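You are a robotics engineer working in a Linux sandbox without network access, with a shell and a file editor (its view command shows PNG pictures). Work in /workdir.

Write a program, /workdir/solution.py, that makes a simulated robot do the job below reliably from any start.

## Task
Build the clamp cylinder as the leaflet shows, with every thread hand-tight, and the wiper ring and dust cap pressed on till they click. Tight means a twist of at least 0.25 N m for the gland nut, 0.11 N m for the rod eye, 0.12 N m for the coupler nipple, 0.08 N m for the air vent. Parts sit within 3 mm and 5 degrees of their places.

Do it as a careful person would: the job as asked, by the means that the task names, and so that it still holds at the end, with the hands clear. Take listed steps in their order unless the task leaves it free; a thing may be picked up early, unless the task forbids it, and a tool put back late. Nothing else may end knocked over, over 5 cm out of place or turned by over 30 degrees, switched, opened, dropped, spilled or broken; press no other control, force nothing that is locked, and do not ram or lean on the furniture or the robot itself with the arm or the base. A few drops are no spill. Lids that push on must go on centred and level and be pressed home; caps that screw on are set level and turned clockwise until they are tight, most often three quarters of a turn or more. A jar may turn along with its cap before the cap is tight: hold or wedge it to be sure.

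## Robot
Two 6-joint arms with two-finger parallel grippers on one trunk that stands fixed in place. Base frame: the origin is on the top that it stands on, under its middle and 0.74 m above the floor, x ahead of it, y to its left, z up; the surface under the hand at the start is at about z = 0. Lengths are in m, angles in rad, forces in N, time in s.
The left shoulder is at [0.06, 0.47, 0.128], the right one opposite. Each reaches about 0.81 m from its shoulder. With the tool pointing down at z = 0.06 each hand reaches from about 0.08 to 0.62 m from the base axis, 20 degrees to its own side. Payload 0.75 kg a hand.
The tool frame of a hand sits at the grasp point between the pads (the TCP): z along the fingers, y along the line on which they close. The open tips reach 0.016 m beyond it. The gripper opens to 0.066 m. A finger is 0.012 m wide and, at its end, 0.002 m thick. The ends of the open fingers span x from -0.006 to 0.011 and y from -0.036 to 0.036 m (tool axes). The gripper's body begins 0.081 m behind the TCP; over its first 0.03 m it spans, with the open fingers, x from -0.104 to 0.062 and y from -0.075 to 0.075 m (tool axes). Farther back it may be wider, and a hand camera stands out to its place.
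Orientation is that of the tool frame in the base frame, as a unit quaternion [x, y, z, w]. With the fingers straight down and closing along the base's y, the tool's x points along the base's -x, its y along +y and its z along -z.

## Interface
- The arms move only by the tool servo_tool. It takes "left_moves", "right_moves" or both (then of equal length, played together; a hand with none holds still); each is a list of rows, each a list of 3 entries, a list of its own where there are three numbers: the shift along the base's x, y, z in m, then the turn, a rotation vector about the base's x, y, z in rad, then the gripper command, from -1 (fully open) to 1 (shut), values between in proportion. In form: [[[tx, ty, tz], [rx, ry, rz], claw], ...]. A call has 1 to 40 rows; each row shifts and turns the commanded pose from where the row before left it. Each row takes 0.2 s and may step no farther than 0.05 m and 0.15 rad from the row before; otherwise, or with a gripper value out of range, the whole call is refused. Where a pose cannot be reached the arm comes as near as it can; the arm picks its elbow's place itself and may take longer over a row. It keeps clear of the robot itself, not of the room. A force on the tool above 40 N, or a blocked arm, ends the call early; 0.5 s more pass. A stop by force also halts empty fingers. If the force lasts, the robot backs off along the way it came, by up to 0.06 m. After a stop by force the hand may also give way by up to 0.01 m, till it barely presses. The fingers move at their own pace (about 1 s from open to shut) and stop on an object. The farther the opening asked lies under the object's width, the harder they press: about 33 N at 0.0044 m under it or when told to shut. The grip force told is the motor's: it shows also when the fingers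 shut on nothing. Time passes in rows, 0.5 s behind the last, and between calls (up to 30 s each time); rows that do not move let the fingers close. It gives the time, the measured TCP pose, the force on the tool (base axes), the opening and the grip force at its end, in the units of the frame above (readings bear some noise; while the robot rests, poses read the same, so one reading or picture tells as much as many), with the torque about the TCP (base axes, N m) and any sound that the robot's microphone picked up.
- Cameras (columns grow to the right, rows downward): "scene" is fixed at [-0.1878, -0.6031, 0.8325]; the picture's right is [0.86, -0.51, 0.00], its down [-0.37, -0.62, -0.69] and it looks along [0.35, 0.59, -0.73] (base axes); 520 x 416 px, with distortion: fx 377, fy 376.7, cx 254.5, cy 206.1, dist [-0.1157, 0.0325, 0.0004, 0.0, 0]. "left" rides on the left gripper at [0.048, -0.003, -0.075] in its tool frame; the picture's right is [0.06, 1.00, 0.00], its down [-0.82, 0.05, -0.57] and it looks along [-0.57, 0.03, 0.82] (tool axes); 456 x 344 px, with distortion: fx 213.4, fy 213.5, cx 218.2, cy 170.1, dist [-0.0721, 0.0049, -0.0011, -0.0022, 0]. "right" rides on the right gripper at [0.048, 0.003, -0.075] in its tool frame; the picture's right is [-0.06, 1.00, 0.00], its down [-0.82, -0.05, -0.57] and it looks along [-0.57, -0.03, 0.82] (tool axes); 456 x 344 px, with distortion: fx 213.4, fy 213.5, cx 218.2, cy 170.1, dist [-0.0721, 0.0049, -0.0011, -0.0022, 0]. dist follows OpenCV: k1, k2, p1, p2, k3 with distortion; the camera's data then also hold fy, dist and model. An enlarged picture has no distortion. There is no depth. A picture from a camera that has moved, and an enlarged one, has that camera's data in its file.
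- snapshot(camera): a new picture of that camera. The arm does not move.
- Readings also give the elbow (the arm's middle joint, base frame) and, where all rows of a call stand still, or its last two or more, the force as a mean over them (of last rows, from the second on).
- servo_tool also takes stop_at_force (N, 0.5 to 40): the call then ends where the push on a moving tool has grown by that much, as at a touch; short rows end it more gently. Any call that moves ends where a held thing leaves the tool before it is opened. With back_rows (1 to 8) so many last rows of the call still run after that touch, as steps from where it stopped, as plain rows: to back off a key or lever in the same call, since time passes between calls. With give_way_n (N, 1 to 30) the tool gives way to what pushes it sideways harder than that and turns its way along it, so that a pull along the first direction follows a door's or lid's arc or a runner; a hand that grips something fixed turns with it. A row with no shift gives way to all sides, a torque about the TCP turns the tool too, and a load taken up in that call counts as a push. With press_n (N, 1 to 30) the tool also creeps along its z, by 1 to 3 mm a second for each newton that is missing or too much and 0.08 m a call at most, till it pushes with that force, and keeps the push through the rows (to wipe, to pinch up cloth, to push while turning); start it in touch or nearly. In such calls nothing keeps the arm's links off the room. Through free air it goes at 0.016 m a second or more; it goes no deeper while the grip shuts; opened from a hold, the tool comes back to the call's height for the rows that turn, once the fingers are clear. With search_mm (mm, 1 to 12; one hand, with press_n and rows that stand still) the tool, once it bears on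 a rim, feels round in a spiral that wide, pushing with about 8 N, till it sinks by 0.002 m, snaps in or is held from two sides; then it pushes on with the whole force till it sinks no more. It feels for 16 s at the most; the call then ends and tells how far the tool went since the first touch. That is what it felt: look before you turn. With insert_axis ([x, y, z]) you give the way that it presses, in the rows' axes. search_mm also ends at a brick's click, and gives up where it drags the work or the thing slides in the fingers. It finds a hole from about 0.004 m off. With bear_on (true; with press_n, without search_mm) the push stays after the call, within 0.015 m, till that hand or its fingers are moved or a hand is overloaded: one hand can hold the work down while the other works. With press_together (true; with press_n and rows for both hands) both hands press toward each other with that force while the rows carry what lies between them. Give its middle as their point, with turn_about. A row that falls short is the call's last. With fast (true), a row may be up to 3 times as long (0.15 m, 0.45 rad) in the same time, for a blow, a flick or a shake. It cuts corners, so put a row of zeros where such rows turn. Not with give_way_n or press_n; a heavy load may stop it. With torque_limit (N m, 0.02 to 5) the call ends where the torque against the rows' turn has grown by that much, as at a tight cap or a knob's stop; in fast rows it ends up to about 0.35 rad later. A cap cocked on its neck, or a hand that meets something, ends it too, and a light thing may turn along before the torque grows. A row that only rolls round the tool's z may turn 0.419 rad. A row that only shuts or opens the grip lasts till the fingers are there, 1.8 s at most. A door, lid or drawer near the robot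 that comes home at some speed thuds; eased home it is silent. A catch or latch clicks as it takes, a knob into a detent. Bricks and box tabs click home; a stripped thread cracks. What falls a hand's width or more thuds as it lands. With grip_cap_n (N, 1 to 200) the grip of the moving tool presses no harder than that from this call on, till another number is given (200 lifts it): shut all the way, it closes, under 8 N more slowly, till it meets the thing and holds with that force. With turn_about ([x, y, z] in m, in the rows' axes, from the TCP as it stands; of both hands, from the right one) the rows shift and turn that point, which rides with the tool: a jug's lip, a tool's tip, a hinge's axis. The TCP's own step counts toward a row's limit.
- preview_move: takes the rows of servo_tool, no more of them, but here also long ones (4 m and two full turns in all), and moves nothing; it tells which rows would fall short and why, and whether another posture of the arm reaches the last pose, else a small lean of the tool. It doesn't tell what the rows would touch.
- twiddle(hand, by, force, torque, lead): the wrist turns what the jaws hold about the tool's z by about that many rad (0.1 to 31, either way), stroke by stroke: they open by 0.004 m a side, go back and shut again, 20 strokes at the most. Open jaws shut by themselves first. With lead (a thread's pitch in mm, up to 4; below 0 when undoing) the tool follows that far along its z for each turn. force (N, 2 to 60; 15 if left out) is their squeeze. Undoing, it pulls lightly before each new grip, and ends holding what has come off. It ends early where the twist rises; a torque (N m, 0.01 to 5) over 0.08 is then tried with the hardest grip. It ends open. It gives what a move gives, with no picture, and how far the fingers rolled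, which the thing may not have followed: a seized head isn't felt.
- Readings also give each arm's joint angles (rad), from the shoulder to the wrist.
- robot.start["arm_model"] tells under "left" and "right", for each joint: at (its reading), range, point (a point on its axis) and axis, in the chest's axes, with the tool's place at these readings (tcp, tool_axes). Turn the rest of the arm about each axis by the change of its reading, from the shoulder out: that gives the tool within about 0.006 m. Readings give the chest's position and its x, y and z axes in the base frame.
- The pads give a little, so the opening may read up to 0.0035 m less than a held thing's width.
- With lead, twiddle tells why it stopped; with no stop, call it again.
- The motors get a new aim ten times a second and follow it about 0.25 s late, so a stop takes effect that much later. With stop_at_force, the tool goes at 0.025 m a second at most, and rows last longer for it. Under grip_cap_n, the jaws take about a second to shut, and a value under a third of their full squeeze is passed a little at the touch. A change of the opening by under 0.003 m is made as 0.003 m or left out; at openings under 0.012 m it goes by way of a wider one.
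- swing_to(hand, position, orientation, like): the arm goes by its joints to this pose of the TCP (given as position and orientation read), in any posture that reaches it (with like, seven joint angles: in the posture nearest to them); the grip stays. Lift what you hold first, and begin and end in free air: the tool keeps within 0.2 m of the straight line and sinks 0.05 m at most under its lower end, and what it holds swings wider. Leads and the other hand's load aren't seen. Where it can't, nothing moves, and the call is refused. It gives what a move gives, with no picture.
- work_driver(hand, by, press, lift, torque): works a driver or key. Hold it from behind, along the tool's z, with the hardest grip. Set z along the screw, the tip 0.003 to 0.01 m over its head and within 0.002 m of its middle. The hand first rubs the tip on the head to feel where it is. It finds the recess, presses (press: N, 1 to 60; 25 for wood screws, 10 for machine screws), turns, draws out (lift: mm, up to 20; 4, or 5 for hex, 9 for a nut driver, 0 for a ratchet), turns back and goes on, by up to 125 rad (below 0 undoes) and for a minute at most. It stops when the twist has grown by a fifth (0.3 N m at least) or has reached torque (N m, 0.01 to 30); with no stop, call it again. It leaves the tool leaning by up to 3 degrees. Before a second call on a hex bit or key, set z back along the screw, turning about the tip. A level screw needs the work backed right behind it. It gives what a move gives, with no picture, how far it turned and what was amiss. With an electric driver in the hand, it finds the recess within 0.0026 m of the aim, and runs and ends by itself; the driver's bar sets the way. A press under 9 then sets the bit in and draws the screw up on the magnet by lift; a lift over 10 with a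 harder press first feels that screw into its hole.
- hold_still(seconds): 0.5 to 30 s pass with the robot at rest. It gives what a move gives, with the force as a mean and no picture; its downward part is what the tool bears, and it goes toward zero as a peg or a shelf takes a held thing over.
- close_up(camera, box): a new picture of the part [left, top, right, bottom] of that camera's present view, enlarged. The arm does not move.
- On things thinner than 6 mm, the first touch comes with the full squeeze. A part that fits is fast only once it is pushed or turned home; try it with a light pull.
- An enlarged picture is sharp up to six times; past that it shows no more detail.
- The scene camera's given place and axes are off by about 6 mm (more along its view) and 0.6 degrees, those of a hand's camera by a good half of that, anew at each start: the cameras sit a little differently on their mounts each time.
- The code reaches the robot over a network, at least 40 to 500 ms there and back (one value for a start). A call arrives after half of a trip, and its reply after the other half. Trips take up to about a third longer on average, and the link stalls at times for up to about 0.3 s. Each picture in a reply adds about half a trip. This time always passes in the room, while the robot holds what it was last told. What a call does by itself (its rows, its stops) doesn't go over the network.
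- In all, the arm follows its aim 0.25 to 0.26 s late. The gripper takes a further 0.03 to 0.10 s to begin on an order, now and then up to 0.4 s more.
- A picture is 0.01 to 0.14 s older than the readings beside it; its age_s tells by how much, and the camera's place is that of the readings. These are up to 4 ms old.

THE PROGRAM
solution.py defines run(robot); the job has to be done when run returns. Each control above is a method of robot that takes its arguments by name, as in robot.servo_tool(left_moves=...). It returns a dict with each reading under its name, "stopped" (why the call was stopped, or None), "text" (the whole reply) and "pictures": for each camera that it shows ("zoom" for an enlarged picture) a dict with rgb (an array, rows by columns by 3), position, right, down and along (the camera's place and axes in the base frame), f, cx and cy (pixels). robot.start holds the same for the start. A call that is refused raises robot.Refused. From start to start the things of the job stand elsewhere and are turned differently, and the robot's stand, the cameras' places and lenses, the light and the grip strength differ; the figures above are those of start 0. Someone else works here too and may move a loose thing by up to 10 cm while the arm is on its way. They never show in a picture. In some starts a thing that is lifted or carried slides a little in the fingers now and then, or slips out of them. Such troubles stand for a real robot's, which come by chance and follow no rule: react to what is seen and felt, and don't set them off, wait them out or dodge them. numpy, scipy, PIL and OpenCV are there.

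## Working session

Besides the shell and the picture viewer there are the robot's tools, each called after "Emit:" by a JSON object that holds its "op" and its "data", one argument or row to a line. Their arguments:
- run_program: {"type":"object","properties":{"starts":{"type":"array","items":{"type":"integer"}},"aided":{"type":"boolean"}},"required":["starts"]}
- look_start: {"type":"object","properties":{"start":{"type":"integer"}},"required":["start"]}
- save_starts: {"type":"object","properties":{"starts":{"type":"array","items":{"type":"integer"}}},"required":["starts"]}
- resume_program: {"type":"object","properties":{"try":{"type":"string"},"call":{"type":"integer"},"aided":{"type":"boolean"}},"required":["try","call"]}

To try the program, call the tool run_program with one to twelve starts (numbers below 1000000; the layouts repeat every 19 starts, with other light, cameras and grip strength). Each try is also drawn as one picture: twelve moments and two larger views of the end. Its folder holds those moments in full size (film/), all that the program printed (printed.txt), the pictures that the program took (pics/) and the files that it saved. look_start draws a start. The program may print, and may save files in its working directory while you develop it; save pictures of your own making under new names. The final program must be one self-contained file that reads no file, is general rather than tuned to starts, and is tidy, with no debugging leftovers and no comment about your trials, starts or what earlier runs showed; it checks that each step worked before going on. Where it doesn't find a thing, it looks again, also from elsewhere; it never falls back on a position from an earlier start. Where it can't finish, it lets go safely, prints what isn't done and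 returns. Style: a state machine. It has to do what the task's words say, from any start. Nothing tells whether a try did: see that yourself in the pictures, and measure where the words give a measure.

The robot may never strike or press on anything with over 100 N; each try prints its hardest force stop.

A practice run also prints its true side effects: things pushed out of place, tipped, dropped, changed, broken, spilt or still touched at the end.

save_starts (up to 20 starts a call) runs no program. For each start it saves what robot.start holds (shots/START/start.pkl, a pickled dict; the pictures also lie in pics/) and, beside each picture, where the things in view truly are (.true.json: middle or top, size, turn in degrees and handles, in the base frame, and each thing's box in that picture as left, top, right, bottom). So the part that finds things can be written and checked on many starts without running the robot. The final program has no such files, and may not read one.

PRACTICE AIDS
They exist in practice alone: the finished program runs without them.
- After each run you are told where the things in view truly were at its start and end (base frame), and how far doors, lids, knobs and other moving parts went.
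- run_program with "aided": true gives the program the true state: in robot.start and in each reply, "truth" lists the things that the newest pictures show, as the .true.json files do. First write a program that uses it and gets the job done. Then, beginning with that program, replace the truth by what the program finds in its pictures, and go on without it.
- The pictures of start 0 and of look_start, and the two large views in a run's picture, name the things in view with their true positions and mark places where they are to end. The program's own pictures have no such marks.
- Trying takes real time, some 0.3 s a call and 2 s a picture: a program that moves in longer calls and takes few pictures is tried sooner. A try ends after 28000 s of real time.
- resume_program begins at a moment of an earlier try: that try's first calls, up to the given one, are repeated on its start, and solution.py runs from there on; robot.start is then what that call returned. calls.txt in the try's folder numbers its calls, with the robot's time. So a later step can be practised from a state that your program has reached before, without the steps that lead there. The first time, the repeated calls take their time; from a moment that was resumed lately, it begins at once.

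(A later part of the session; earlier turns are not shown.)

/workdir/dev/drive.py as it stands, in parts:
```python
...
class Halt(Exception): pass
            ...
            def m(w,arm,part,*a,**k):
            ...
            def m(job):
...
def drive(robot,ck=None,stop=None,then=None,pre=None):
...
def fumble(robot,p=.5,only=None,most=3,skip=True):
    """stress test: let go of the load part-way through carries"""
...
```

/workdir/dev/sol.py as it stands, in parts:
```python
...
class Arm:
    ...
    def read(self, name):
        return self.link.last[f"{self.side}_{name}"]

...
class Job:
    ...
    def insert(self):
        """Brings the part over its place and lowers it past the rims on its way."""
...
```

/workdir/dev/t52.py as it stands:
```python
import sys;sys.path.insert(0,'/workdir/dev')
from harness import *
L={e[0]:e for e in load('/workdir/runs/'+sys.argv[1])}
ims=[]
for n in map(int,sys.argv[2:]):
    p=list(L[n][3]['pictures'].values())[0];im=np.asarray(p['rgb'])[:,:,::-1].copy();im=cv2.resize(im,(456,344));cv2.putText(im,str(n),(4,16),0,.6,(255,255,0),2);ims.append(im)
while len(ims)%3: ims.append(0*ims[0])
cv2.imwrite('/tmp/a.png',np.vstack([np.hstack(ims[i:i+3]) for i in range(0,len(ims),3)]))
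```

Emit:
{"op": "resume_program", "data": {
  "try": "061_start2006",
  "call": 476
}}

```text
start 2006: the program ran to its end; ended at 930 s after 60 calls; force stops 0; side effects: none; picture: runs/065_start2006/film.png
truly, at the start (base frame, m): cylinder body middle [0.086, -0.115, 0.056], turned 11.0 degrees; piston rod middle [0.201, 0.15, 0.08], turned 157.0 degrees; stop tube middle [-0.034, 0.263, 0.015], turned -55.0 degrees; return spring middle [0.279, 0.207, 0.027], turned -59.0 degrees; guide bush middle [-0.007, 0.153, 0.011], turned 108.0 degrees; rod seal middle [0.113, 0.236, 0.004], turned 63.0 degrees; coupler nipple middle [0.251, -0.124, 0.011], turned -59.0 degrees; air vent middle [0.014, -0.344, 0.009], turned 100.0 degrees; dust cap middle [0.083, -0.346, 0.011], turned 6.0 degrees; gland nut middle [0.142, -0.218, 0.02], turned 11.0 degrees; wiper ring middle [0.101, 0.06, 0.006], turned -119.0 degrees; rod eye middle [0.322, -0.173, 0.011], turned 91.0 degrees; leaflet middle [0.449, 0.12, 0.133], turned -86.0 degrees
truly, at the end (base frame, m): cylinder body middle [0.082, -0.111, 0.056], turned 7.0 degrees; piston rod middle [0.07, -0.113, 0.104], turned 180.0 degrees; stop tube middle [-0.034, 0.263, 0.015], turned -55.0 degrees; return spring middle [0.279, 0.207, 0.027], turned -59.0 degrees; guide bush middle [-0.007, 0.153, 0.011], turned 108.0 degrees; rod seal middle [0.113, 0.236, 0.004], turned 63.0 degrees; coupler nipple middle [0.144, -0.103, 0.063], turned 179.0 degrees; air vent middle [0.011, -0.12, 0.095], turned -54.0 degrees; dust cap middle [0.144, -0.103, 0.078], turned 27.0 degrees; gland nut middle [0.142, -0.218, 0.02], turned 11.0 degrees; wiper ring middle [0.101, 0.06, 0.006], turned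 -119.0 degrees; rod eye middle [0.322, -0.173, 0.011], turned 91.0 degrees; fitting holder middle [-0.004, -0.275, 0.01], turned -108.0 degrees; leaflet middle [0.449, 0.12, 0.133], turned -86.0 degrees
```

```bash
cd /workdir; d=$(ls -d runs/* | tail -1); echo $d; grep -v "servo\|zoom.*\(tube\|wiper\|eye\|nut\)" $d/dbg.txt | cut -c1-190 | head -70
```

```text
runs/065_start2006
== choose piston rod call 476 t809 
   zoom 481 piston rod q0.59 e0.47 n62 [ 94.2 -29.7  81.9] 
   zoom 485 piston rod q-0.27 e0.39 n14 [ 114.5 -241.    72.8] 
   zoom 486 piston rod q1.01 e0.64 n139 [ 79.5 -55.4  74.8] 
   plan right yaw 1.67 lean 0 turn 0.0 ease 0.88 gap 38.0 mounts False cpu 28.5
== pick piston rod call 486 t836 [ 74.9 -10.3  10.7] tilt 34.6
   zoom 488 piston rod q1.03 e0.65 n216 [ 78.9 -55.3  75.1] [-0.7  0.4 -0.9  6.3  0.9  2.1]
     settled True [ 0.3  0.   4.9 -5.3 -2.   2.5] -> [-0.2  0.7 -0.4 -2.1 -0.1  0.1] in 1
   495 HELD piston rod True e [0.63, 0.27, 0.25, 0.13] n [123, 50] [-40.4  -0.   74.4] axis [ 561.4    1.3 -827.6] change [ 2.   0.1  0.7 -0.1 14.3 -0.6] of 14
== stop_over piston rod call 495 t872 [ 72.9 -17.6  48.6] tilt 32.3
== set_down piston rod call 496 t877 [ 246.7 -269.3   28.1] tilt 1.4
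   497 HELD piston rod True e [0.48, 0.44, 0.3, 0.25] n [128, 48] [-40.6   0.4  74.9] axis [ 560.1   -1.  -828.4] change [-0.2  0.5  0.5 -0.5  1.5 -3.4] of 27
     settled True [-0.   0.3  2.6  1.4 -1.2  1.8] -> [ 0.4  0.1 -1.   1.1 -1.2  1.9] in 1
   zoom 505 piston rod q1.24 e0.83 n365 [ 245.4 -274.3   79.7] [ 0.2  0.8 -0.   3.4 -3.2 -0.9]
== choose piston rod call 505 t888 [ 245.7 -274.1    0. ] tilt 0.0
   plan right yaw 0.79 lean 0 turn 0.0 ease 0.99 gap 37.4 mounts True cpu 0.2
== pick piston rod call 505 t888 [ 245.7 -274.1    0. ] tilt 0.0
   zoom 507 piston rod q1.07 e0.70 n282 [ 246.3 -274.3   79.3] [ 1.  -0.2 -0.5 -0.6 -4.6 -0.2]
     settled True [ 0.2 -0.2  4.1 -3.3  1.5 -7.1] -> [ 0.1  0.1 -0.4  0.3 -1.1 -8.5] in 1
   513 HELD piston rod True e [0.71, 0.61, 0.6, 0.59] n [150, 150] [  4.2  -0.8 104.8] axis [  -7.3   10.1 -999.9] change [ 0.4 -0.6 -0.4  8.4  3.2 -0.6] of 9
== insert piston rod call 513 t900 [ 241.4 -278.5   34.6] tilt 1.4
   515 HELD piston rod True e [0.62, 0.59, 0.57, 0.57] n [146, 150] [  4.3  -0.7 104.5] axis [  -4.9    8.8 -999.9] change [ 0.1  0.2 -0.3 -1.3 -2.5  0. ] of 15
   zoom 516 cylinder body q1.05 e0.71 n547 [  86.3 -112.4   56.4] [-0.1  0.1 -0.2 -1.5 -5.9 -0.7]
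     lower to 116.0 True [  1.1  -0.5 115.9]
     settled True [ 1.2  0.4 -0.1 -7.2  0.   3.2] -> [ 0.4 -0.2 -0.4 -0.5  2.8  1.4] in 6
     lower to 107.0 True [  0.3   0.1 106. ]
     lower to 25.0 True [-0.6 -0.7 23.3]
== fasten piston rod call 532 t926 [  74.8 -114.9   23.3] tilt 0.4
== let_go piston rod call 532 t926 [  74.8 -114.9   23.3] tilt 0.4
== check piston rod call 534 t929 [  75.3 -114.1   23.3] tilt 0.4
   zoom 535 cylinder body q1.08 e0.73 n476 [  86.7 -113.1   56.3] [ 0.4 -0.7 -0.3 -2.9 -7.1 -0.7]
   536 MOUNTED piston rod True e [0.65] n [153] [-0.4 -0.8 23.3] axis [  -4.3    5.4 1000. ] change [-0.4 -0.8 -0.   0.6 -7.  -0.3] of 1
== choose stop tube call 536 t929 [-33.5 260.9   0. ] tilt 0.0
```

```bash
cd /workdir; cat > solution.py <<'E'
import sys; sys.path.insert(0,'/workdir/dev')
from drive import *
def pre(job): job.todo[:]=[p for p in job.todo if p.name=='piston rod'];job.part=job.todo[0]
def run(robot): fumble(robot,1.5,['piston rod'],2);drive(robot,pre=pre)
E
```

```text
(no output)
```

Emit:
{"op": "run_program", "data": {
  "starts": [1,3,5,8,12,16]
}}

```text
start 1: the program ran to its end; ended at 324 s after 160 calls; force stops 0; side effects: none; picture: runs/066_start1/film.png
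truly, at the start (base frame, m): cylinder body middle [0.425, -0.159, 0.056], turned 62.0 degrees; piston rod middle [0.196, 0.27, 0.08], turned 32.0 degrees; stop tube middle [0.181, -0.031, 0.015], turned -26.0 degrees; return spring middle [0.02, 0.154, 0.027], turned 31.0 degrees; guide bush middle [0.278, 0.397, 0.011], turned 74.0 degrees; rod seal middle [0.078, 0.144, 0.004], turned -89.0 degrees; coupler nipple middle [0.251, 0.066, 0.011], turned 114.0 degrees; air vent middle [0.139, -0.128, 0.009], turned 122.0 degrees; dust cap middle [0.177, -0.309, 0.011], turned -146.0 degrees; gland nut middle [0.239, -0.109, 0.02], turned 86.0 degrees; wiper ring middle [0.205, -0.437, 0.006], turned -74.0 degrees; rod eye middle [0.02, -0.19, 0.011], turned 79.0 degrees; leaflet middle [0.471, 0.235, 0.133], turned -89.0 degrees; fitting holder middle [0.1, -0.225, 0.01], turned -90.0 degrees
truly, at the end (base frame, m): cylinder body middle [0.425, -0.159, 0.056], turned 62.0 degrees; piston rod middle [0.42, -0.17, 0.104], turned -39.0 degrees; stop tube middle [0.181, -0.031, 0.015], turned -26.0 degrees; return spring middle [0.02, 0.154, 0.027], turned 31.0 degrees; guide bush middle [0.278, 0.397, 0.011], turned 74.0 degrees; rod seal middle [0.078, 0.144, 0.004], turned -89.0 degrees; coupler nipple middle [0.251, 0.066, 0.011], turned 114.0 degrees; air vent middle [0.139, -0.128, 0.009], turned 122.0 degrees; dust cap middle [0.177, -0.309, 0.011], turned -146.0 degrees; gland nut middle [0.239, -0.109, 0.02], turned 86.0 degrees; wiper ring middle [0.205, -0.437, 0.006], turned -74.0 degrees; rod eye middle [0.02, -0.19, 0.011], turned 79.0 degrees; leaflet middle [0.471, 0.235, 0.133], turned -89.0 degrees; fitting holder middle [0.1, -0.225, 0.01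], turned -90.0 degrees
insert: fumbled
insert: fumbled
The cylinder is built.

start 3: the program ran to its end; ended at 310 s after 157 calls; force stops 0; side effects: none; picture: runs/066_start3/film.png
truly, at the start (base frame, m): cylinder body middle [0.12, 0.099, 0.056], turned 79.0 degrees; piston rod middle [0.248, 0.113, 0.08], turned -116.0 degrees; stop tube middle [0.254, 0.195, 0.015], turned 157.0 degrees; return spring middle [0.199, 0.318, 0.027], turned 142.0 degrees; guide bush middle [0.286, 0.46, 0.011], turned 23.0 degrees; rod seal middle [0.097, 0.33, 0.004], turned 89.0 degrees; coupler nipple middle [0.11, -0.309, 0.011], turned -35.0 degrees; air vent middle [0.252, 0.038, 0.009], turned 62.0 degrees; dust cap middle [0.226, -0.218, 0.011], turned 9.0 degrees; gland nut middle [0.148, -0.065, 0.02], turned -61.0 degrees; wiper ring middle [0.263, -0.118, 0.006], turned 118.0 degrees; rod eye middle [-0.002, -0.296, 0.011], turned 94.0 degrees; leaflet middle [0.47, 0.273, 0.133], turned -89.0 degrees; fitting holder middle [0.1, -0.225, 0.01], turned -90.0 degrees
truly, at the end (base frame, m): cylinder body middle [0.12, 0.099, 0.056], turned 79.0 degrees; piston rod middle [0.118, 0.088, 0.104], turned 179.0 degrees; stop tube middle [0.254, 0.195, 0.015], turned 157.0 degrees; return spring middle [0.199, 0.318, 0.027], turned 142.0 degrees; guide bush middle [0.286, 0.46, 0.011], turned 23.0 degrees; rod seal middle [0.097, 0.33, 0.004], turned 89.0 degrees; coupler nipple middle [0.11, -0.309, 0.011], turned -35.0 degrees; air vent middle [0.252, 0.038, 0.009], turned 62.0 degrees; dust cap middle [0.226, -0.218, 0.011], turned 9.0 degrees; gland nut middle [0.148, -0.065, 0.02], turned -61.0 degrees; wiper ring middle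 [0.263, -0.118, 0.006], turned 118.0 degrees; rod eye middle [-0.002, -0.296, 0.011], turned 94.0 degrees; leaflet middle [0.47, 0.273, 0.133], turned -89.0 degrees; fitting holder middle [0.1, -0.225, 0.01], turned -90.0 degrees
insert: fumbled
insert: fumbled
The cylinder is built.

start 5: the program ran to its end; ended at 320 s after 158 calls; force stops 0; side effects: none; picture: runs/066_start5/film.png
truly, at the start (base frame, m): cylinder body middle [0.011, 0.162, 0.056], turned 91.0 degrees; piston rod middle [0.141, -0.067, 0.08], turned 33.0 degrees; stop tube middle [0.246, 0.298, 0.015], turned 112.0 degrees; return spring middle [0.114, 0.132, 0.027], turned -107.0 degrees; guide bush middle [0.259, 0.187, 0.011], turned 72.0 degrees; rod seal middle [0.191, 0.067, 0.004], turned 56.0 degrees; coupler nipple middle [0.267, -0.365, 0.011], turned 154.0 degrees; air vent middle [0.207, -0.365, 0.009], turned -77.0 degrees; dust cap middle [0.206, -0.08, 0.011], turned -141.0 degrees; gland nut middle [0.304, -0.148, 0.02], turned 95.0 degrees; wiper ring middle [0.015, -0.226, 0.006], turned 162.0 degrees; rod eye middle [0.221, -0.225, 0.011], turned 90.0 degrees; leaflet middle [0.479, 0.089, 0.133], turned -97.0 degrees; fitting holder middle [0.1, -0.225, 0.01], turned -90.0 degrees
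truly, at the end (base frame, m): cylinder body middle [0.011, 0.162, 0.056], turned 91.0 degrees; piston rod middle [0.011, 0.151, 0.104], turned -71.0 degrees; stop tube middle [0.246, 0.298, 0.015], turned 112.0 degrees; return spring middle [0.112, 0.136, 0.027], turned -107.0 degrees; guide bush middle [0.259, 0.187, 0.011], turned 72.0 degrees; rod seal middle [0.242, 0.013, 0.004], turned 56.0 degrees; coupler nipple middle [0.267, -0.365, 0.011], turned 154.0 degrees; air vent middle [0.207, -0.365, 0.009], turned -77.0 degrees; dust cap middle [0.206, -0.08, 0.011], turned -141.0 degrees; gland nut middle [0.304, -0.148, 0.02], turned 95.0 degrees; wiper ring middle [0.015, -0.226, 0.006], turned 162.0 degrees; rod eye middle [0.221, -0.225, 0.011], turned 90.0 degrees; fitting holder middle [0.1, -0.225, 0.01], turned -90.0 degrees
stop_over: fumbled
insert: fumbled
The cylinder is built.

start 8: the program ran to its end; ended at 176 s after 107 calls; force stops 0; side effects: none; picture: runs/066_start8/film.png
truly, at the start (base frame, m): cylinder body middle [0.072, 0.209, 0.056], turned -118.0 degrees; piston rod middle [0.185, 0.173, 0.08], turned 6.0 degrees; stop tube middle [0.363, 0.08, 0.015], turned 110.0 degrees; return spring middle [0.289, 0.327, 0.027], turned 108.0 degrees; guide bush middle [0.201, 0.289, 0.011], turned -7.0 degrees; rod seal middle [0.252, 0.126, 0.004], turned 21.0 degrees; coupler nipple middle [0.292, -0.177, 0.011], turned 103.0 degrees; air vent middle [0.239, -0.22, 0.009], turned -103.0 degrees; dust cap middle [0.159, 0.05, 0.011], turned -138.0 degrees; gland nut middle [0.165, -0.05, 0.02], turned -95.0 degrees; wiper ring middle [0.362, -0.179, 0.006], turned -91.0 degrees; rod eye middle [0.035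, -0.144, 0.011], turned 164.0 degrees; leaflet middle [0.463, 0.33, 0.133], turned -91.0 degrees
truly, at the end (base frame, m): cylinder body middle [0.072, 0.209, 0.056], turned -118.0 degrees; piston rod middle [0.077, 0.219, 0.104], turned -26.0 degrees; stop tube middle [0.363, 0.08, 0.015], turned 110.0 degrees; return spring middle [0.289, 0.327, 0.027], turned 108.0 degrees; guide bush middle [0.201, 0.289, 0.011], turned -7.0 degrees; rod seal middle [0.252, 0.126, 0.004], turned 21.0 degrees; coupler nipple middle [0.292, -0.177, 0.011], turned 103.0 degrees; air vent middle [0.239, -0.22, 0.009], turned -103.0 degrees; dust cap middle [0.159, 0.05, 0.011], turned -138.0 degrees; gland nut middle [0.165, -0.05, 0.02], turned -95.0 degrees; wiper ring middle [0.362, -0.179, 0.006], turned -91.0 degrees; rod eye middle [0.035, -0.144, 0.011], turned 164.0 degrees; leaflet middle [0.463, 0.33, 0.133], turned -91.0 degrees
The cylinder is built.

start 12: the program ran to its end; ended at 281 s after 140 calls; force stops 0; side effects: none; picture: runs/066_start12/film.png
truly, at the start (base frame, m): cylinder body middle [0.128, -0.014, 0.056], turned -97.0 degrees; piston rod middle [0.282, -0.133, 0.08], turned 56.0 degrees; stop tube middle [0.318, 0.03, 0.015], turned -104.0 degrees; return spring middle [0.145, 0.223, 0.027], turned -163.0 degrees; guide bush middle [0.056, 0.257, 0.011], turned 128.0 degrees; rod seal middle [0.247, 0.088, 0.004], turned -54.0 degrees; coupler nipple middle [0.038, -0.087, 0.011], turned 79.0 degrees; air vent middle [0.143, -0.192, 0.009], turned 30.0 degrees; dust cap middle [-0.046, -0.316, 0.011], turned -22.0 degrees; gland nut middle [0.232, 0.011, 0.02], turned -53.0 degrees; wiper ring middle [0.282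, -0.233, 0.006], turned -9.0 degrees; rod eye middle [-0.045, -0.238, 0.011], turned 103.0 degrees; leaflet middle [0.461, 0.135, 0.133], turned -90.0 degrees; fitting holder middle [0.05, -0.275, 0.01], turned -90.0 degrees
truly, at the end (base frame, m): cylinder body middle [0.128, -0.014, 0.056], turned -97.0 degrees; piston rod middle [0.129, -0.002, 0.104], turned 72.0 degrees; stop tube middle [0.318, 0.03, 0.015], turned -104.0 degrees; return spring middle [0.145, 0.223, 0.027], turned -163.0 degrees; guide bush middle [0.056, 0.257, 0.011], turned 128.0 degrees; rod seal middle [0.247, 0.088, 0.004], turned -54.0 degrees; coupler nipple middle [0.038, -0.087, 0.011], turned 79.0 degrees; air vent middle [0.143, -0.192, 0.009], turned 30.0 degrees; dust cap middle [-0.046, -0.316, 0.011], turned -22.0 degrees; gland nut middle [0.232, 0.011, 0.02], turned -53.0 degrees; wiper ring middle [0.282, -0.233, 0.006], turned -9.0 degrees; rod eye middle [-0.045, -0.238, 0.011], turned 103.0 degrees; leaflet middle [0.461, 0.135, 0.133], turned -90.0 degrees; fitting holder middle [0.05, -0.275, 0.01], turned -90.0 degrees
insert: fumbled
insert: fumbled
The cylinder is built.

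start 16: the program ran to its end; ended at 175 s after 111 calls; force stops 0; side effects: none; picture: runs/066_start16/film.png
truly, at the start (base frame, m): cylinder body middle [0.204, 0.225, 0.056], turned 91.0 degrees; piston rod middle [0.068, 0.28, 0.08], turned -121.0 degrees; stop tube middle [0.058, 0.072, 0.015], turned 32.0 degrees; return spring middle [0.263, 0.403, 0.027], turned 37.0 degrees; guide bush middle [0.339, 0.229, 0.011], turned -172.0 degrees; rod seal middle [0.086, 0.179, 0.004], turned -53.0 degrees; coupler nipple middle [0.166, -0.37, 0.011], turned -94.0 degrees; air vent middle [0.277, -0.068, 0.009], turned -30.0 degrees; dust cap middle [0.382, -0.137, 0.011], turned -15.0 degrees; gland nut middle [0.174, 0.065, 0.02], turned 116.0 degrees; wiper ring middle [0.004, -0.19, 0.006], turned -59.0 degrees; rod eye middle [0.34, 0.038, 0.011], turned -67.0 degrees; leaflet middle [0.501, 0.219, 0.133], turned -94.0 degrees
truly, at the end (base frame, m): cylinder body middle [0.204, 0.225, 0.056], turned 91.0 degrees; piston rod middle [0.205, 0.213, 0.104], turned -86.0 degrees; stop tube middle [0.058, 0.072, 0.015], turned 32.0 degrees; return spring middle [0.263, 0.403, 0.027], turned 37.0 degrees; guide bush middle [0.339, 0.229, 0.011], turned -172.0 degrees; rod seal middle [0.086, 0.179, 0.004], turned -53.0 degrees; coupler nipple middle [0.166, -0.37, 0.011], turned -94.0 degrees; air vent middle [0.277, -0.068, 0.009], turned -30.0 degrees; dust cap middle [0.382, -0.137, 0.011], turned -15.0 degrees; gland nut middle [0.174, 0.065, 0.02], turned 116.0 degrees; wiper ring middle [0.004, -0.19, 0.006], turned -59.0 degrees; rod eye middle [0.34, 0.038, 0.011], turned -67.0 degrees; leaflet middle [0.501, 0.219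, 0.133], turned -94.0 degrees
stop_over: fumbled
The cylinder is built.
```

```bash
cd /workdir; for d in runs/066*; do echo $d; grep "FUMBLE\|== pick\|TROUBLE" $d/dbg.txt | grep -v fumbled | cut -c1-120; done
```

```text
runs/066_start1
== pick piston rod call 74 t150 [194.5 269.    0. ] tilt 0.0
== pick piston rod call 94 t191 [111.2  23.1   0. ] tilt 0.0
FUMBLE piston rod row 2 of 16 [110.2  21.1 164.4] rel [ 26.3 362.4 164.4]
== pick piston rod call 112 t228 [109.6  20.5   0. ] tilt 0.0
FUMBLE piston rod row 11 of 18 [311.8 -64.5 216.2] rel [ 45.7 144.3 216.2]
== pick piston rod call 128 t266 [308.  -59.2   0. ] tilt 0.0
runs/066_start12
== pick piston rod call 77 t150 [ 285.6 -129.9    0. ] tilt 0.0
FUMBLE piston rod row 1 of 12 [ 284.3 -131.5  135.3] rel [112.5 166.2 135.3]
== pick piston rod call 93 t180 [ 283.5 -133.4    0. ] tilt 0.0
FUMBLE piston rod row 6 of 12 [231.2 -71.5 216.5] rel [ 59.1 106.5 216.5]
== pick piston rod call 110 t215 [226.7 -65.8   0. ] tilt 0.0
runs/066_start16
== pick piston rod call 63 t100 [ 75.1 281.7   0. ] tilt 0.0
FUMBLE piston rod row 13 of 17 [331.8 323.7 179.8] rel [ 110.6 -120.7  179.8]
== pick piston rod call 86 t139 [331.4 325.8   0. ] tilt 0.0
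runs/066_start3
== pick piston rod call 61 t122 [244.5 110.7   0. ] tilt 0.0
FUMBLE piston rod row 4 of 10 [232.5 109.8 208.8] rel [  47.4 -112.5  208.8]
== pick piston rod call 78 t157 [234.2 107.1   0. ] tilt 0.0
FUMBLE piston rod row 2 of 11 [233.5 110.3 159.6] rel [  48.  -113.5  159.6]
== pick piston rod call 94 t189 [225.1 131.9  21.4] tilt 95.0
== pick piston rod call 112 t230 [288.2 396.6  21.4] tilt 95.0
== pick piston rod call 130 t263 [275.6 279.4   0. ] tilt 0.0
runs/066_start5
== pick piston rod call 69 t122 [140. -68.   0.] tilt 0.0
FUMBLE piston rod row 8 of 13 [198.5 125.4 137.2] rel [ -27.4 -187.9  137.2]
== pick piston rod call 91 t180 [196.9 122.3   0. ] tilt 0.0
FUMBLE piston rod row 6 of 12 [123.2 122.8 214. ] rel [ -28.8 -112.5  214. ]
== pick piston rod call 107 t223 [137.8  92.4  21.4] tilt 95.0
== pick piston rod call 129 t270 [140.7 -20.3   0. ] tilt 0.0
runs/066_start8
== pick piston rod call 74 t124 [180.7 172.3   0. ] tilt 0.0
```

```bash
cd /workdir; cat > solution.py <<'E'
import sys; sys.path.insert(0,'/workdir/dev')
from drive import *
def run(robot): fumble(robot,.7,None,1);drive(robot)
E
cat > dev/fsum.py <<'E'
import sys,glob,re
for d in sorted(glob.glob(f'/workdir/runs/{sys.argv[1]}*')):
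    L=open(d+'/dbg.txt').read().split('\n');print(d[14:])
    for i,l in enumerate(L):
        if l.startswith('FUMBLE'):
            nm=l[7:l.index(' row')];nx=[m for m in L[i:] if m.startswith('== pick '+nm)]
            tr=[m for m in L[i+1:] if m.startswith('!! TROUBLE') and nm in m]
            print('  ',nm,'rel',re.sub(r'\.\d| +(?= )','',l.split('rel')[1]),'-> picks',[m.split('tilt ')[1] for m in nx],'troubles',len(tr),'SKIPPED' if 'SKIPPED '+nm in L else '')
E
```

```text
(no output)
```

Emit:
{"op": "run_program", "data": {
  "starts": [2,7,11,14,18]
}}

```text
start 2: the program ran to its end; ended at 2194 s after 1251 calls; force stops 0; side effects: none; picture: runs/067_start2/film.png
truly, at the start (base frame, m): cylinder body middle [0.125, -0.046, 0.056], turned -103.0 degrees; piston rod middle [0.064, 0.305, 0.08], turned -123.0 degrees; stop tube middle [0.289, 0.328, 0.015], turned -139.0 degrees; return spring middle [0.208, 0.27, 0.027], turned -102.0 degrees; guide bush middle [0.316, 0.149, 0.011], turned 169.0 degrees; rod seal middle [0.219, 0.007, 0.004], turned 9.0 degrees; coupler nipple middle [0.318, -0.021, 0.011], turned -120.0 degrees; air vent middle [0.211, -0.285, 0.009], turned -71.0 degrees; dust cap middle [0.1, -0.336, 0.011], turned -80.0 degrees; gland nut middle [0.386, -0.252, 0.02], turned 179.0 degrees; wiper ring middle [0.255, -0.088, 0.006], turned -62.0 degrees; rod eye middle [0.021, -0.238, 0.011], turned 21.0 degrees; leaflet middle [0.507, 0.202, 0.133], turned -88.0 degrees; fitting holder middle [0.1, -0.225, 0.01], turned -90.0 degrees
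truly, at the end (base frame, m): cylinder body middle [0.122, -0.055, 0.056], turned -102.0 degrees; piston rod middle [0.124, -0.043, 0.104], turned -60.0 degrees; coupler nipple middle [0.109, -0.116, 0.063], turned -119.0 degrees; dust cap middle [0.109, -0.116, 0.076], turned -77.0 degrees; gland nut middle [0.125, -0.043, 0.119], turned 17.0 degrees; wiper ring middle [0.125, -0.043, 0.139], turned -47.0 degrees; rod eye middle [0.124, -0.043, 0.195], turned 77.0 degrees; leaflet middle [0.507, 0.202, 0.133], turned -88.0 degrees; fitting holder middle [0.099, -0.23, 0.01], turned -89.0 degrees
stop_over: fumbled
insert: fumbled
stop_over: fumbled
insert: fumbled
stop_over: fumbled
stop_over: fumbled
insert: fumbled
stop_over: fumbled
pick: the rod eye is not where it was
set_down: the rod eye is not where it was
The cylinder is built.

start 7: the program ran to its end; ended at 1871 s after 1077 calls; force stops 0; side effects: none; picture: runs/067_start7/film.png
truly, at the start (base frame, m): cylinder body middle [0.186, -0.061, 0.056], turned -104.0 degrees; piston rod middle [0.272, 0.357, 0.08], turned 119.0 degrees; stop tube middle [0.16, 0.339, 0.015], turned 101.0 degrees; return spring middle [0.1, 0.261, 0.027], turned 24.0 degrees; guide bush middle [0.265, 0.161, 0.011], turned 42.0 degrees; rod seal middle [0.133, 0.094, 0.004], turned -10.0 degrees; coupler nipple middle [0.252, -0.191, 0.011], turned -166.0 degrees; air vent middle [0.214, -0.215, 0.009], turned 73.0 degrees; dust cap middle [0.085, -0.054, 0.011], turned -147.0 degrees; gland nut middle [0.292, -0.079, 0.02], turned -81.0 degrees; wiper ring middle [0.131, -0.334, 0.006], turned -141.0 degrees; rod eye middle [0.004, -0.151, 0.011], turned -95.0 degrees; leaflet middle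 [0.498, 0.169, 0.133], turned -94.0 degrees; fitting holder middle [0.1, -0.225, 0.01], turned -90.0 degrees
truly, at the end (base frame, m): cylinder body middle [0.184, -0.068, 0.056], turned -104.0 degrees; piston rod middle [0.186, -0.057, 0.104], turned -108.0 degrees; guide bush middle [0.186, -0.057, 0.109], turned 121.0 degrees; rod seal middle [0.186, -0.057, 0.124], turned -170.0 degrees; coupler nipple middle [0.169, -0.129, 0.063], turned 120.0 degrees; air vent middle [0.201, 0.001, 0.095], turned -60.0 degrees; dust cap middle [0.623, -0.338, 0.012], turned 163.0 degrees; gland nut middle [0.187, -0.057, 0.119], turned 102.0 degrees; wiper ring middle [0.187, -0.057, 0.139], turned -160.0 degrees; rod eye middle [0.186, -0.057, 0.195], turned 75.0 degrees; leaflet middle [0.498, 0.169, 0.133], turned -94.0 degrees; fitting holder middle [0.1, -0.225, 0.01], turned -90.0 degrees
stop_over: fumbled
stop_over: fumbled
insert: fumbled
choose: no way to take the dust cap
choose: no way to take the dust cap
choose: no way to take the dust cap
choose: no way to take the dust cap
choose: no way to take the dust cap
choose: no way to take the dust cap
choose: no way to take the dust cap
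choose: no way to take the dust cap
choose: no way to take the dust cap
choose: no way to take the dust cap
SKIPPED dust cap
stop_over: fumbled
stop_over: fumbled
stop_over: fumbled
stop_over: fumbled
insert: fumbled
insert: fumbled
insert: fumbled
stop_over: fumbled
The cylinder is built.

start 11: the program ran to its end; ended at 2075 s after 1170 calls; force stops 0; side effects: none; picture: runs/067_start11/film.png
truly, at the start (base frame, m): cylinder body middle [0.085, -0.115, 0.056], turned 11.0 degrees; piston rod middle [0.201, 0.15, 0.08], turned 157.0 degrees; stop tube middle [-0.034, 0.263, 0.015], turned -55.0 degrees; return spring middle [0.28, 0.207, 0.027], turned -59.0 degrees; guide bush middle [-0.007, 0.153, 0.011], turned 108.0 degrees; rod seal middle [0.113, 0.236, 0.004], turned 63.0 degrees; coupler nipple middle [0.251, -0.124, 0.011], turned -59.0 degrees; air vent middle [0.014, -0.344, 0.009], turned 100.0 degrees; dust cap middle [0.083, -0.346, 0.011], turned 6.0 degrees; gland nut middle [0.142, -0.218, 0.02], turned 11.0 degrees; wiper ring middle [0.101, 0.06, 0.006], turned -119.0 degrees; rod eye middle [0.322, -0.173, 0.011], turned 91.0 degrees; leaflet middle [0.449, 0.12, 0.133], turned -86.0 degrees; fitting holder middle [-0.005, -0.279, 0.01], turned -108.0 degrees
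truly, at the end (base frame, m): cylinder body middle [0.084, -0.112, 0.056], turned 8.0 degrees; piston rod middle [0.072, -0.113, 0.104], turned 99.0 degrees; return spring middle [0.064, -0.051, 0.018], turned -106.0 degrees; rod seal middle [0.072, -0.114, 0.124], turned 47.0 degrees; coupler nipple middle [0.146, -0.104, 0.063], turned -122.0 degrees; air vent middle [0.013, -0.122, 0.095], turned -61.0 degrees; dust cap middle [0.019, -0.327, 0.011], turned 157.0 degrees; gland nut middle [0.072, -0.114, 0.119], turned -177.0 degrees; wiper ring middle [0.072, -0.114, 0.139], turned -91.0 degrees; rod eye middle [0.072, -0.113, 0.195], turned -170.0 degrees; leaflet middle [0.449, 0.12, 0.133], turned -86.0 degrees
stop_over: fumbled
stop_over: fumbled
pick: stopped in row 40 (right hand): the arm was blocked (arm near the robot's body); the commanded pose is now the measured one
pick: the right arm did not get there
pick: the right arm did not get there
pick: the right arm did not get there
pick: the right arm did not get there
pick: the right arm did not get there
pick: the right arm did not get there
pick: the right arm did not get there
pick: the right arm did not get there
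pick: the right arm did not get there
SKIPPED dust cap
insert: fumbled
stop_over: fumbled
insert: fumbled
choose: no way to take the return spring
choose: no way to take the return spring
choose: no way to take the return spring
choose: no way to take the return spring
choose: no way to take the return spring
choose: no way to take the return spring
choose: no way to take the return spring
choose: no way to take the return spring
choose: no way to take the return spring
choose: no way to take the return spring
SKIPPED return spring
stop_over: fumbled
stop_over: fumbled
insert: fumbled
stop_over: fumbled
The cylinder is built.

start 14: the program ran to its end; ended at 2033 s after 1020 calls; force stops 0; side effects: none; picture: runs/067_start14/film.png
truly, at the start (base frame, m): cylinder body middle [0.272, 0.081, 0.056], turned 158.0 degrees; piston rod middle [0.297, -0.066, 0.08], turned 75.0 degrees; stop tube middle [0.178, 0.282, 0.015], turned 148.0 degrees; return spring middle [0.316, 0.212, 0.027], turned 153.0 degrees; guide bush middle [0.119, 0.187, 0.011], turned -7.0 degrees; rod seal middle [0.164, 0.354, 0.004], turned 88.0 degrees; coupler nipple middle [0.008, -0.275, 0.011], turned -107.0 degrees; air vent middle [0.088, -0.08, 0.009], turned 7.0 degrees; dust cap middle [0.133, -0.067, 0.011], turned 21.0 degrees; gland nut middle [0.246, -0.206, 0.02], turned 146.0 degrees; wiper ring middle [0.14, 0.001, 0.006], turned -73.0 degrees; rod eye middle [0.219, -0.311, 0.011], turned -75.0 degrees; leaflet middle [0.51, 0.231, 0.133], turned -94.0 degrees; fitting holder middle [0.1, -0.225, 0.01], turned -90.0 degrees
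truly, at the end (base frame, m): cylinder body middle [0.272, 0.085, 0.056], turned 157.0 degrees; piston rod middle [0.282, 0.081, 0.104], turned -169.0 degrees; return spring middle [0.283, 0.079, 0.071], turned -97.0 degrees; guide bush middle [0.282, 0.081, 0.109], turned 7.0 degrees; coupler nipple middle [0.214, 0.109, 0.063], turned -77.0 degrees; air vent middle [0.338, 0.057, 0.095], turned -75.0 degrees; dust cap middle [0.214, 0.109, 0.076], turned 39.0 degrees; gland nut middle [0.283, 0.081, 0.119], turned 15.0 degrees; wiper ring middle [0.283, 0.081, 0.139], turned -109.0 degrees; rod eye middle [0.282, 0.081, 0.195], turned -22.0 degrees; leaflet middle [0.51, 0.231, 0.133], turned -94.0 degrees; fitting holder middle [0.1, -0.225, 0.01], turned -90.0 degrees
stop_over: fumbled
stop_over: fumbled
insert: fumbled
insert: fumbled
stop_over: fumbled
stop_over: fumbled
The cylinder is built.

start 18: the program ran to its end; ended at 2006 s after 1077 calls; force stops 0; side effects: none; picture: runs/067_start18/film.png
truly, at the start (base frame, m): cylinder body middle [0.237, -0.069, 0.056], turned -25.0 degrees; piston rod middle [0.085, 0.034, 0.08], turned 169.0 degrees; stop tube middle [0.286, 0.18, 0.015], turned -157.0 degrees; return spring middle [0.303, 0.082, 0.027], turned 64.0 degrees; guide bush middle [0.219, 0.198, 0.011], turned -122.0 degrees; rod seal middle [0.179, 0.105, 0.004], turned -89.0 degrees; coupler nipple middle [0.232, 0.107, 0.011], turned -32.0 degrees; air vent middle [0.255, -0.388, 0.009], turned 174.0 degrees; dust cap middle [0.338, -0.187, 0.011], turned 115.0 degrees; gland nut middle [0.145, -0.355, 0.02], turned 26.0 degrees; wiper ring middle [0.09, -0.068, 0.006], turned -103.0 degrees; rod eye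 middle [0.219, -0.215, 0.011], turned 35.0 degrees; leaflet middle [0.483, 0.087, 0.133], turned -80.0 degrees; fitting holder middle [0.1, -0.225, 0.01], turned -90.0 degrees
truly, at the end (base frame, m): cylinder body middle [0.234, -0.073, 0.056], turned -24.0 degrees; piston rod middle [0.224, -0.069, 0.104], turned -161.0 degrees; guide bush middle [0.224, -0.068, 0.109], turned -136.0 degrees; rod seal middle [0.223, -0.069, 0.127], turned -60.0 degrees; coupler nipple middle [0.291, -0.098, 0.063], turned -17.0 degrees; air vent middle [0.169, -0.044, 0.095], turned -120.0 degrees; dust cap middle [0.291, -0.098, 0.076], turned 129.0 degrees; gland nut middle [0.28, -0.323, 0.029], turned -2.0 degrees; wiper ring middle [0.09, -0.068, 0.006], turned -103.0 degrees; rod eye middle [0.219, -0.215, 0.011], turned 35.0 degrees; fitting holder middle [0.1, -0.225, 0.01], turned -90.0 degrees
stop_over: fumbled
stop_over: fumbled
stop_over: fumbled
stop_over: fumbled
set_down: the return spring is not where it was
insert: stopped in row 8 (right hand): the held thing left the tool; the commanded pose is now the measured one
insert: the return spring is not in the fingers
pick: stopped in row 7 (right hand): the held thing left the tool; the commanded pose is now the measured one
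stop_over: fumbled
insert: fumbled
choose: the gland nut is nowhere to be seen
check: the gland nut is not in its place
choose: the gland nut is nowhere to be seen
check: the gland nut is not in its place
choose: the gland nut is nowhere to be seen
check: the gland nut is not in its place
SKIPPED gland nut
The cylinder is built.
```

```bash
cd /workdir; python3 dev/fsum.py 067
```

```text
067_start11
   coupler nipple rel  [174 -52 60] -> picks ['90.0', '90.0', '0.0'] troubles 0 
   dust cap rel  [ -23 -231. 64. ] -> picks ['180.0', '180.0', '180.0', '180.0', '180.0', '180.0', '180.0', '180.0', '180.0', '180.0'] troubles 0 SKIPPED
   piston rod rel  [186 85 159] -> picks ['0.0'] troubles 0 
   stop tube rel  [-50 391 52] -> picks ['90.0', '0.0'] troubles 0 
   return spring rel  [ 78 62 194] -> picks [] troubles 10 SKIPPED
   guide bush rel  [ 11 275 46. ] -> picks ['0.0', '0.0'] troubles 0 
   rod seal rel  [133 199 70] -> picks ['0.0', '0.0'] troubles 0 
   gland nut rel  [ 55 -115. 72] -> picks ['0.0'] troubles 0 
   rod eye rel  [ 223 -120 87] -> picks ['97.0', '97.0', '0.0'] troubles 0 
067_start14
   air vent rel  [102. -2 98] -> picks ['90.0', '90.0', '0.0'] troubles 0 
   coupler nipple rel  [ 52 263. 121] -> picks ['90.0', '0.0'] troubles 0 
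   piston rod rel  [ 24 99 208. ] -> picks ['95.0', '95.0', '0.0'] troubles 0 
   return spring rel  [ 20 -134 137] -> picks ['90.0', '90.0', '0.0'] troubles 0 
   gland nut rel  [-77 283 55] -> picks ['0.0', '0.0'] troubles 0 
   rod eye rel  [-91 348 88] -> picks ['97.0', '97.0', '0.0'] troubles 0 
067_start18
   air vent rel  [ 164 -259 62] -> picks ['90.0', '0.0'] troubles 0 
   coupler nipple rel  [-182 182 69] -> picks ['90.0', '90.0', '0.0'] troubles 0 
   stop tube rel  [-87 180 69] -> picks ['90.0', '90.0', '0.0'] troubles 0 
   return spring rel  [-132 118 68] -> picks ['90.0', '90.0', '0.0', '90.0', '0.0'] troubles 2 
   rod seal rel  [-111 141 36] -> picks ['0.0', '0.0'] troubles 0 
   gland nut rel  [ 79 -197. 267] -> picks ['180.0'] troubles 6 SKIPPED
067_start2
   air vent rel  [214 140. 60] -> picks ['90.0', '90.0', '0.0'] troubles 0 
   coupler nipple rel  [ 89 35 102] -> picks ['90.0', '0.0'] troubles 0 
   piston rod rel  [-174 -29 140] -> picks ['0.0', '0.0'] troubles 0 
   stop tube rel  [-85 126 164] -> picks ['90.0', '90.0', '0.0'] troubles 0 
   return spring rel  [-249 75 83] -> picks ['0.0', '0.0'] troubles 0 
   guide bush rel  [-226 147. 63] -> picks ['0.0', '0.0'] troubles 0 
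   gland nut rel  [155 294 109] -> picks ['0.0'] troubles 0 
   rod eye rel  [193 -26 72] -> picks ['82.0', '82.0', '97.0', '0.0'] troubles 2 
067_start7
   air vent rel  [218. 133 72] -> picks ['90.0', '0.0'] troubles 0 
   coupler nipple rel  [138 103 63] -> picks ['90.0', '0.0'] troubles 0 
   dust cap rel  [ 86. 1 123] -> picks [] troubles 10 SKIPPED
   piston rod rel  [-336 -25 155] -> picks ['0.0', '0.0'] troubles 0 
   stop tube rel  [-96 -77 80] -> picks ['0.0', '0.0'] troubles 0 
   return spring rel  [-226 -165 83] -> picks ['90.0', '0.0'] troubles 0 
   guide bush rel  [-202 -35 61] -> picks ['0.0', '0.0'] troubles 0 
   rod seal rel  [-135 -90 139] -> picks ['0.0'] troubles 0 
   gland nut rel  [ -3 46 234] -> picks ['180.0', '90.0', '0.0'] troubles 0 
   wiper ring rel  [256 29 75] -> picks ['0.0'] troubles 0 
   rod eye rel  [208 70 94] -> picks ['97.0', '0.0'] troubles 0 
```

```bash
cd /workdir; sed -n '/FUMBLE dust cap/,/SKIPPED/p' runs/067_start11/dbg.txt | grep -v zoom | cut -c1-210 | sed -n '8,40p'; echo; sed -n '/FUMBLE gland/,/SKIPPED/p' runs/067_start18/dbg.txt | grep "zoom.*gland\|plan\|left the" | cut -c1-150 | head -24
```

```text
== choose dust cap call 391 t674 
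   392 t681 servo r 29  [ 245.4 -418.   309.4] F -1 1 -3 Tz 0.02 roll 1.871 gap 15.9 0   
   plan right yaw 2.62 lean -0.3 turn 0.0 ease -0.67 gap 42.8 mounts False cpu 19.4
== pick dust cap call 394 t681 [  28.1 -328.6   22.6] tilt 180.0
   395 t709 servo r 40  [  33.5 -332.7   84.1] F 1 -1 -2 Tz 0.05 roll -0.377 gap 42.9 0 stopped in row 40 (right hand): the arm was blocked (arm near the robot's body); the commanded pose is now the measured on
!! TROUBLE pick stopped in row 40 (right hand): the arm was blocked (arm near the robot's body); the commanded pose is now the measured one
== recover dust cap call 395 t709 [  28.1 -328.6   22.6] tilt 180.0
   396 t710 servo r 2  [  33.3 -332.7   84.2] F -1 -2 -4 Tz 0.03 roll -0.377 gap 42.9 0   
   397 t712 servo r 6  [  33.  -331.1  114.9] F -1 -1 -4 Tz -0.02 roll -0.387 gap 42.9 0   
== choose dust cap call 397 t712 [  28.1 -328.6   22.6] tilt 180.0
   plan right yaw 2.62 lean -0.3 turn 0.0 ease -1.17 gap 42.8 mounts False cpu 19.0
== pick dust cap call 397 t712 [  28.1 -328.6   22.6] tilt 180.0
   398 t733 servo r 7  [  27.2 -335.8  101.8] F 1 1 2 Tz -0.01 roll -0.499 gap 42.9 0  right hand out of reach, approached as far as the arm can: row 6 (row 6: the arm would meet the robot's body; short by 0.02
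   399 t734 servo r 6  [  26.1 -335.1  102. ] F 1 2 3 Tz 0.02 roll -0.489 gap 42.9 0  right hand out of reach, approached as far as the arm can: row 4 (row 4: the arm would meet the robot's body; short by 0.009
   400 t736 servo r 6  [  25.2 -335.7  102.5] F 1 1 3 Tz 0.04 roll -0.485 gap 42.9 0  right hand out of reach, approached as far as the arm can: row 4 (row 4: the arm would meet the robot's body; short by 0.011
!! TROUBLE pick the right arm did not get there
== recover dust cap call 400 t736 [  28.1 -328.6   22.6] tilt 180.0
   401 t737 servo r 2  [  25.1 -335.5  102.5] F -0 4 0 Tz 0.04 roll -0.485 gap 42.9 0   
   402 t739 servo r 6  [  25.4 -337.3  131.9] F -1 -1 -4 Tz -0.04 roll -0.508 gap 42.9 0   
== choose dust cap call 402 t739 [  28.1 -328.6   22.6] tilt 180.0
   plan right yaw 2.62 lean -0.3 turn 0.0 ease -1.67 gap 42.8 mounts False cpu 18.5
== pick dust cap call 402 t739 [  28.1 -328.6   22.6] tilt 180.0
   403 t759 servo r 5  [  25.6 -335.1  101.9] F -0 -0 2 Tz 0.03 roll -0.494 gap 42.9 0  right hand out of reach, approached as far as the arm can: row 3 (row 3: the arm would meet the robot's body; short by 0.0
   404 t760 servo r 6  [  26.8 -337.4  103.6] F -1 -0 2 Tz 0.0 roll -0.478 gap 42.9 0  right hand out of reach, approached as far as the arm can: row 4 (row 4: the arm would meet the robot's body; short by 0.01
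   405 t762 servo r 6  [  26.4 -336.9  102.9] F 1 0 2 Tz 0.03 roll -0.489 gap 42.9 0  right hand out of reach, approached as far as the arm can: row 4 (row 4: the arm would meet the robot's body; short by 0.01 
!! TROUBLE pick the right arm did not get there
== recover dust cap call 405 t762 [  28.1 -328.6   22.6] tilt 180.0
   406 t763 servo r 2  [  26.  -336.8  102.5] F -1 -0 1 Tz 0.02 roll -0.489 gap 42.9 0   
   407 t764 servo r 6  [  26.6 -337.4  131.1] F -0 -0 -4 Tz -0.06 roll -0.503 gap 42.9 0   
== choose dust cap call 407 t764 [  28.1 -328.6   22.6] tilt 180.0
   plan right yaw 2.62 lean -0.3 turn 0.0 ease -2.17 gap 42.8 mounts False cpu 18.1
== pick dust cap call 407 t764 [  28.1 -328.6   22.6] tilt 180.0
   408 t784 servo r 5  [  25.2 -335.3  102.1] F 0 -0 3 Tz 0.02 roll -0.501 gap 42.9 0  right hand out of reach, approached as far as the arm can: row 3 (row 3: the arm would meet the robot's body; short by 0.01

   zoom 781 gland nut q0.33 e0.25 n157 [ 292.6 -120.3   28.9] 
   zoom 787 gland nut q0.04 e0.03 n186 [ 220.8 -146.    29. ] 
   zoom 790 gland nut q0.04 e0.03 n132 [ 255.4 -129.7   29.1] 
   zoom 793 gland nut q0.16 e0.13 n66 [ 245.3 -115.1   29. ] 
   zoom 797 gland nut q0.40 e0.19 n336 [   0.5 -265.8   28.6] 
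   zoom 798 gland nut q0.31 e0.12 n222 [320.5 246.4  29. ] 
   zoom 799 gland nut - 
   zoom 802 gland nut q0.03 e0.04 n166 [241.9  16.7  29. ] 
   zoom 805 gland nut q0.00 e-0.01 n131 [ 341.2 -567.8   29. ] 
   zoom 806 gland nut q0.24 e0.07 n250 [183.6 224.   19.5] 
   zoom 807 gland nut q0.42 e0.29 n266 [ -23.8 -276.7   29. ] 
   zoom 814 gland nut q0.04 e0.11 n35 [193.8 -75.3  29. ] 
   zoom 817 gland nut q0.56 e0.36 n264 [ -24.1 -288.7   29. ] 
   zoom 822 gland nut q0.50 e0.36 n321 [ -10.1 -275.9   20.1] 
   zoom 832 gland nut q0.46 e0.29 n296 [  -0.2 -264.    28.4] 
   zoom 854 gland nut q0.33 e0.29 n91 [206.  -47.4  29. ] 
   zoom 857 gland nut q0.16 e0.19 n28 [256.5 -13.4  28.9] 
   zoom 860 gland nut q0.67 e0.61 n328 [  -4.7 -271.1   18.8] 
   zoom 864 gland nut q0.14 e0.06 n159 [-73.1 105.3  29. ] 
   zoom 865 gland nut q0.05 e0.11 n121 [ 160.5 -208.2   29. ] 
   zoom 868 gland nut q0.01 e0.02 n182 [ 281.3 -174.7   28.9] 
   zoom 874 gland nut q0.57 e0.36 n323 [  -7.9 -276.9   19.5] 
   zoom 877 gland nut q0.87 e0.57 n44 [ 273.8 -100.4   28.9] 
   zoom 880 gland nut q0.29 e0.07 n176 [293.5 -97.2  29. ] 
```

```bash
cd /workdir; sed -n '/FUMBLE rod seal/,/SKIPPED/p' runs/067_start18/dbg.txt | grep -v "zoom\|lower\|settled" | grep -n "gland\|plan" | cut -c1-170 | sed -n 3,22p; sed -n '/FUMBLE gland/,/SKIPPED/p' runs/067_start18/dbg.txt | grep "servo" | cut -c1-60 | head -12;  cd dev; python3 t52.py 067_start18 780 783 785 789 792 795
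```

```text
73:== choose gland nut call 764 t1296 [ 153.5 -356.6    0. ] tilt 0.0
74:   plan right yaw 1.05 lean 0 turn 0.0 ease 0.13 gap 66.0 mounts True cpu 0.6
75:== pick gland nut call 764 t1296 [ 153.5 -356.6    0. ] tilt 0.0
82:   772 HELD gland nut True e [0.74] n [343] [ 0.   0.5 23.8] axis [   -1.4    -4.5 -1000. ] change [-0.4  0.6 -0.8 -8.4 -0.1 -0. ] of 1
83:== insert gland nut call 772 t1310 [ 151.4 -358.8   37.3] tilt 0.7
84:FUMBLE gland nut row 16 of 34 [ 223.1 -279.6  267.4] rel [  79.6 -197.   267.4]
88:== recover gland nut call 774 t1318 [ 234.5 -239.9  251.2] tilt 1.0
91:== choose gland nut call 776 t1321 
119:!! TROUBLE choose the gland nut is nowhere to be seen
120:== recover gland nut call 842 t1461 [225.6 -67.5 105.5] tilt 0.0
123:== check gland nut call 844 t1465 [225.6 -67.5 105.5] tilt 0.0
126:   849 MOUNTED gland nut False e [0.18, 0.16, 0.14, 0.14] n [264, 261] [  0.    0.  105.5] axis [   0.    0. 1000.] change [0. 0. 0. 0. 0. 0.] of 23
127:!! TROUBLE check the gland nut is not in its place
128:== recover gland nut call 849 t1477 
131:== choose gland nut call 851 t1484 
159:!! TROUBLE choose the gland nut is nowhere to be seen
160:== recover gland nut call 914 t1622 [225.8 -67.4 105.5] tilt 0.0
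163:== check gland nut call 916 t1625 [225.8 -67.4 105.5] tilt 0.0
166:   921 MOUNTED gland nut False e [0.19, 0.15, 0.14, 0.13] n [312, 296] [  0.    0.  105.5] axis [   0.    0. 1000.] change [0. 0. 0. 0. 0. 0.] of 23
167:!! TROUBLE check the gland nut is not in its place
   773 t1317 servo r 19  [ 227.8 -249.6  275.6] F -3 -3 -3 T
   774 t1318 servo r 2  [ 228.2 -248.5  275.7] F -0 0 -1 Tz 
   775 t1319 servo r 2  [ 228.  -249.2  275.7] F -2 -1 -3 Tz
   776 t1321 servo r 6  [ 228.4 -248.9  304.5] F -2 -3 -4 Tz
   777 t1324 servo r 8  [ 277.8 -103.8  317.3] F -5 -8 -7 Tz
   779 t1329 servo r 18  [ 193.  -329.2  307.9] F 2 1 3 Tz 0
   782 t1336 servo r 21  [ 248.5 -278.9  312.3] F -4 -2 -4 T
   784 t1340 servo r 12  [ 299.5 -467.2  311.6] F 3 1 2 Tz -
   785 t1346 servo l 26  [170.3  35.5 309. ] F -2 8 -6 Tz 0.
   788 t1351 servo l 5  [169.1  31.9 312.9] F 0 -4 3 Tz -0.0
   791 t1355 servo l 7  [169.7  31.3 310.1] F -0 -9 5 Tz 0.0
   794 t1366 servo l 31  [322.1 472.2 310.1] F 4 -1 2 Tz -0.Traceback (most recent call last):
  File "/workdir/dev/t52.py", line 6, in <module>
    p=list(L[n][3]['pictures'].values())[0];im=np.asarray(p['rgb'])[:,:,::-1].copy();im=cv2.resize(im,(456,344));cv2.putText(im,str(n),(4,16),0,.6,(255,255,0),2);ims.append(im)
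      ~~~~~~~~~~~~~~~~~~~~~~~~~~~~~~~~~~^^^
IndexError: list index out of range
```

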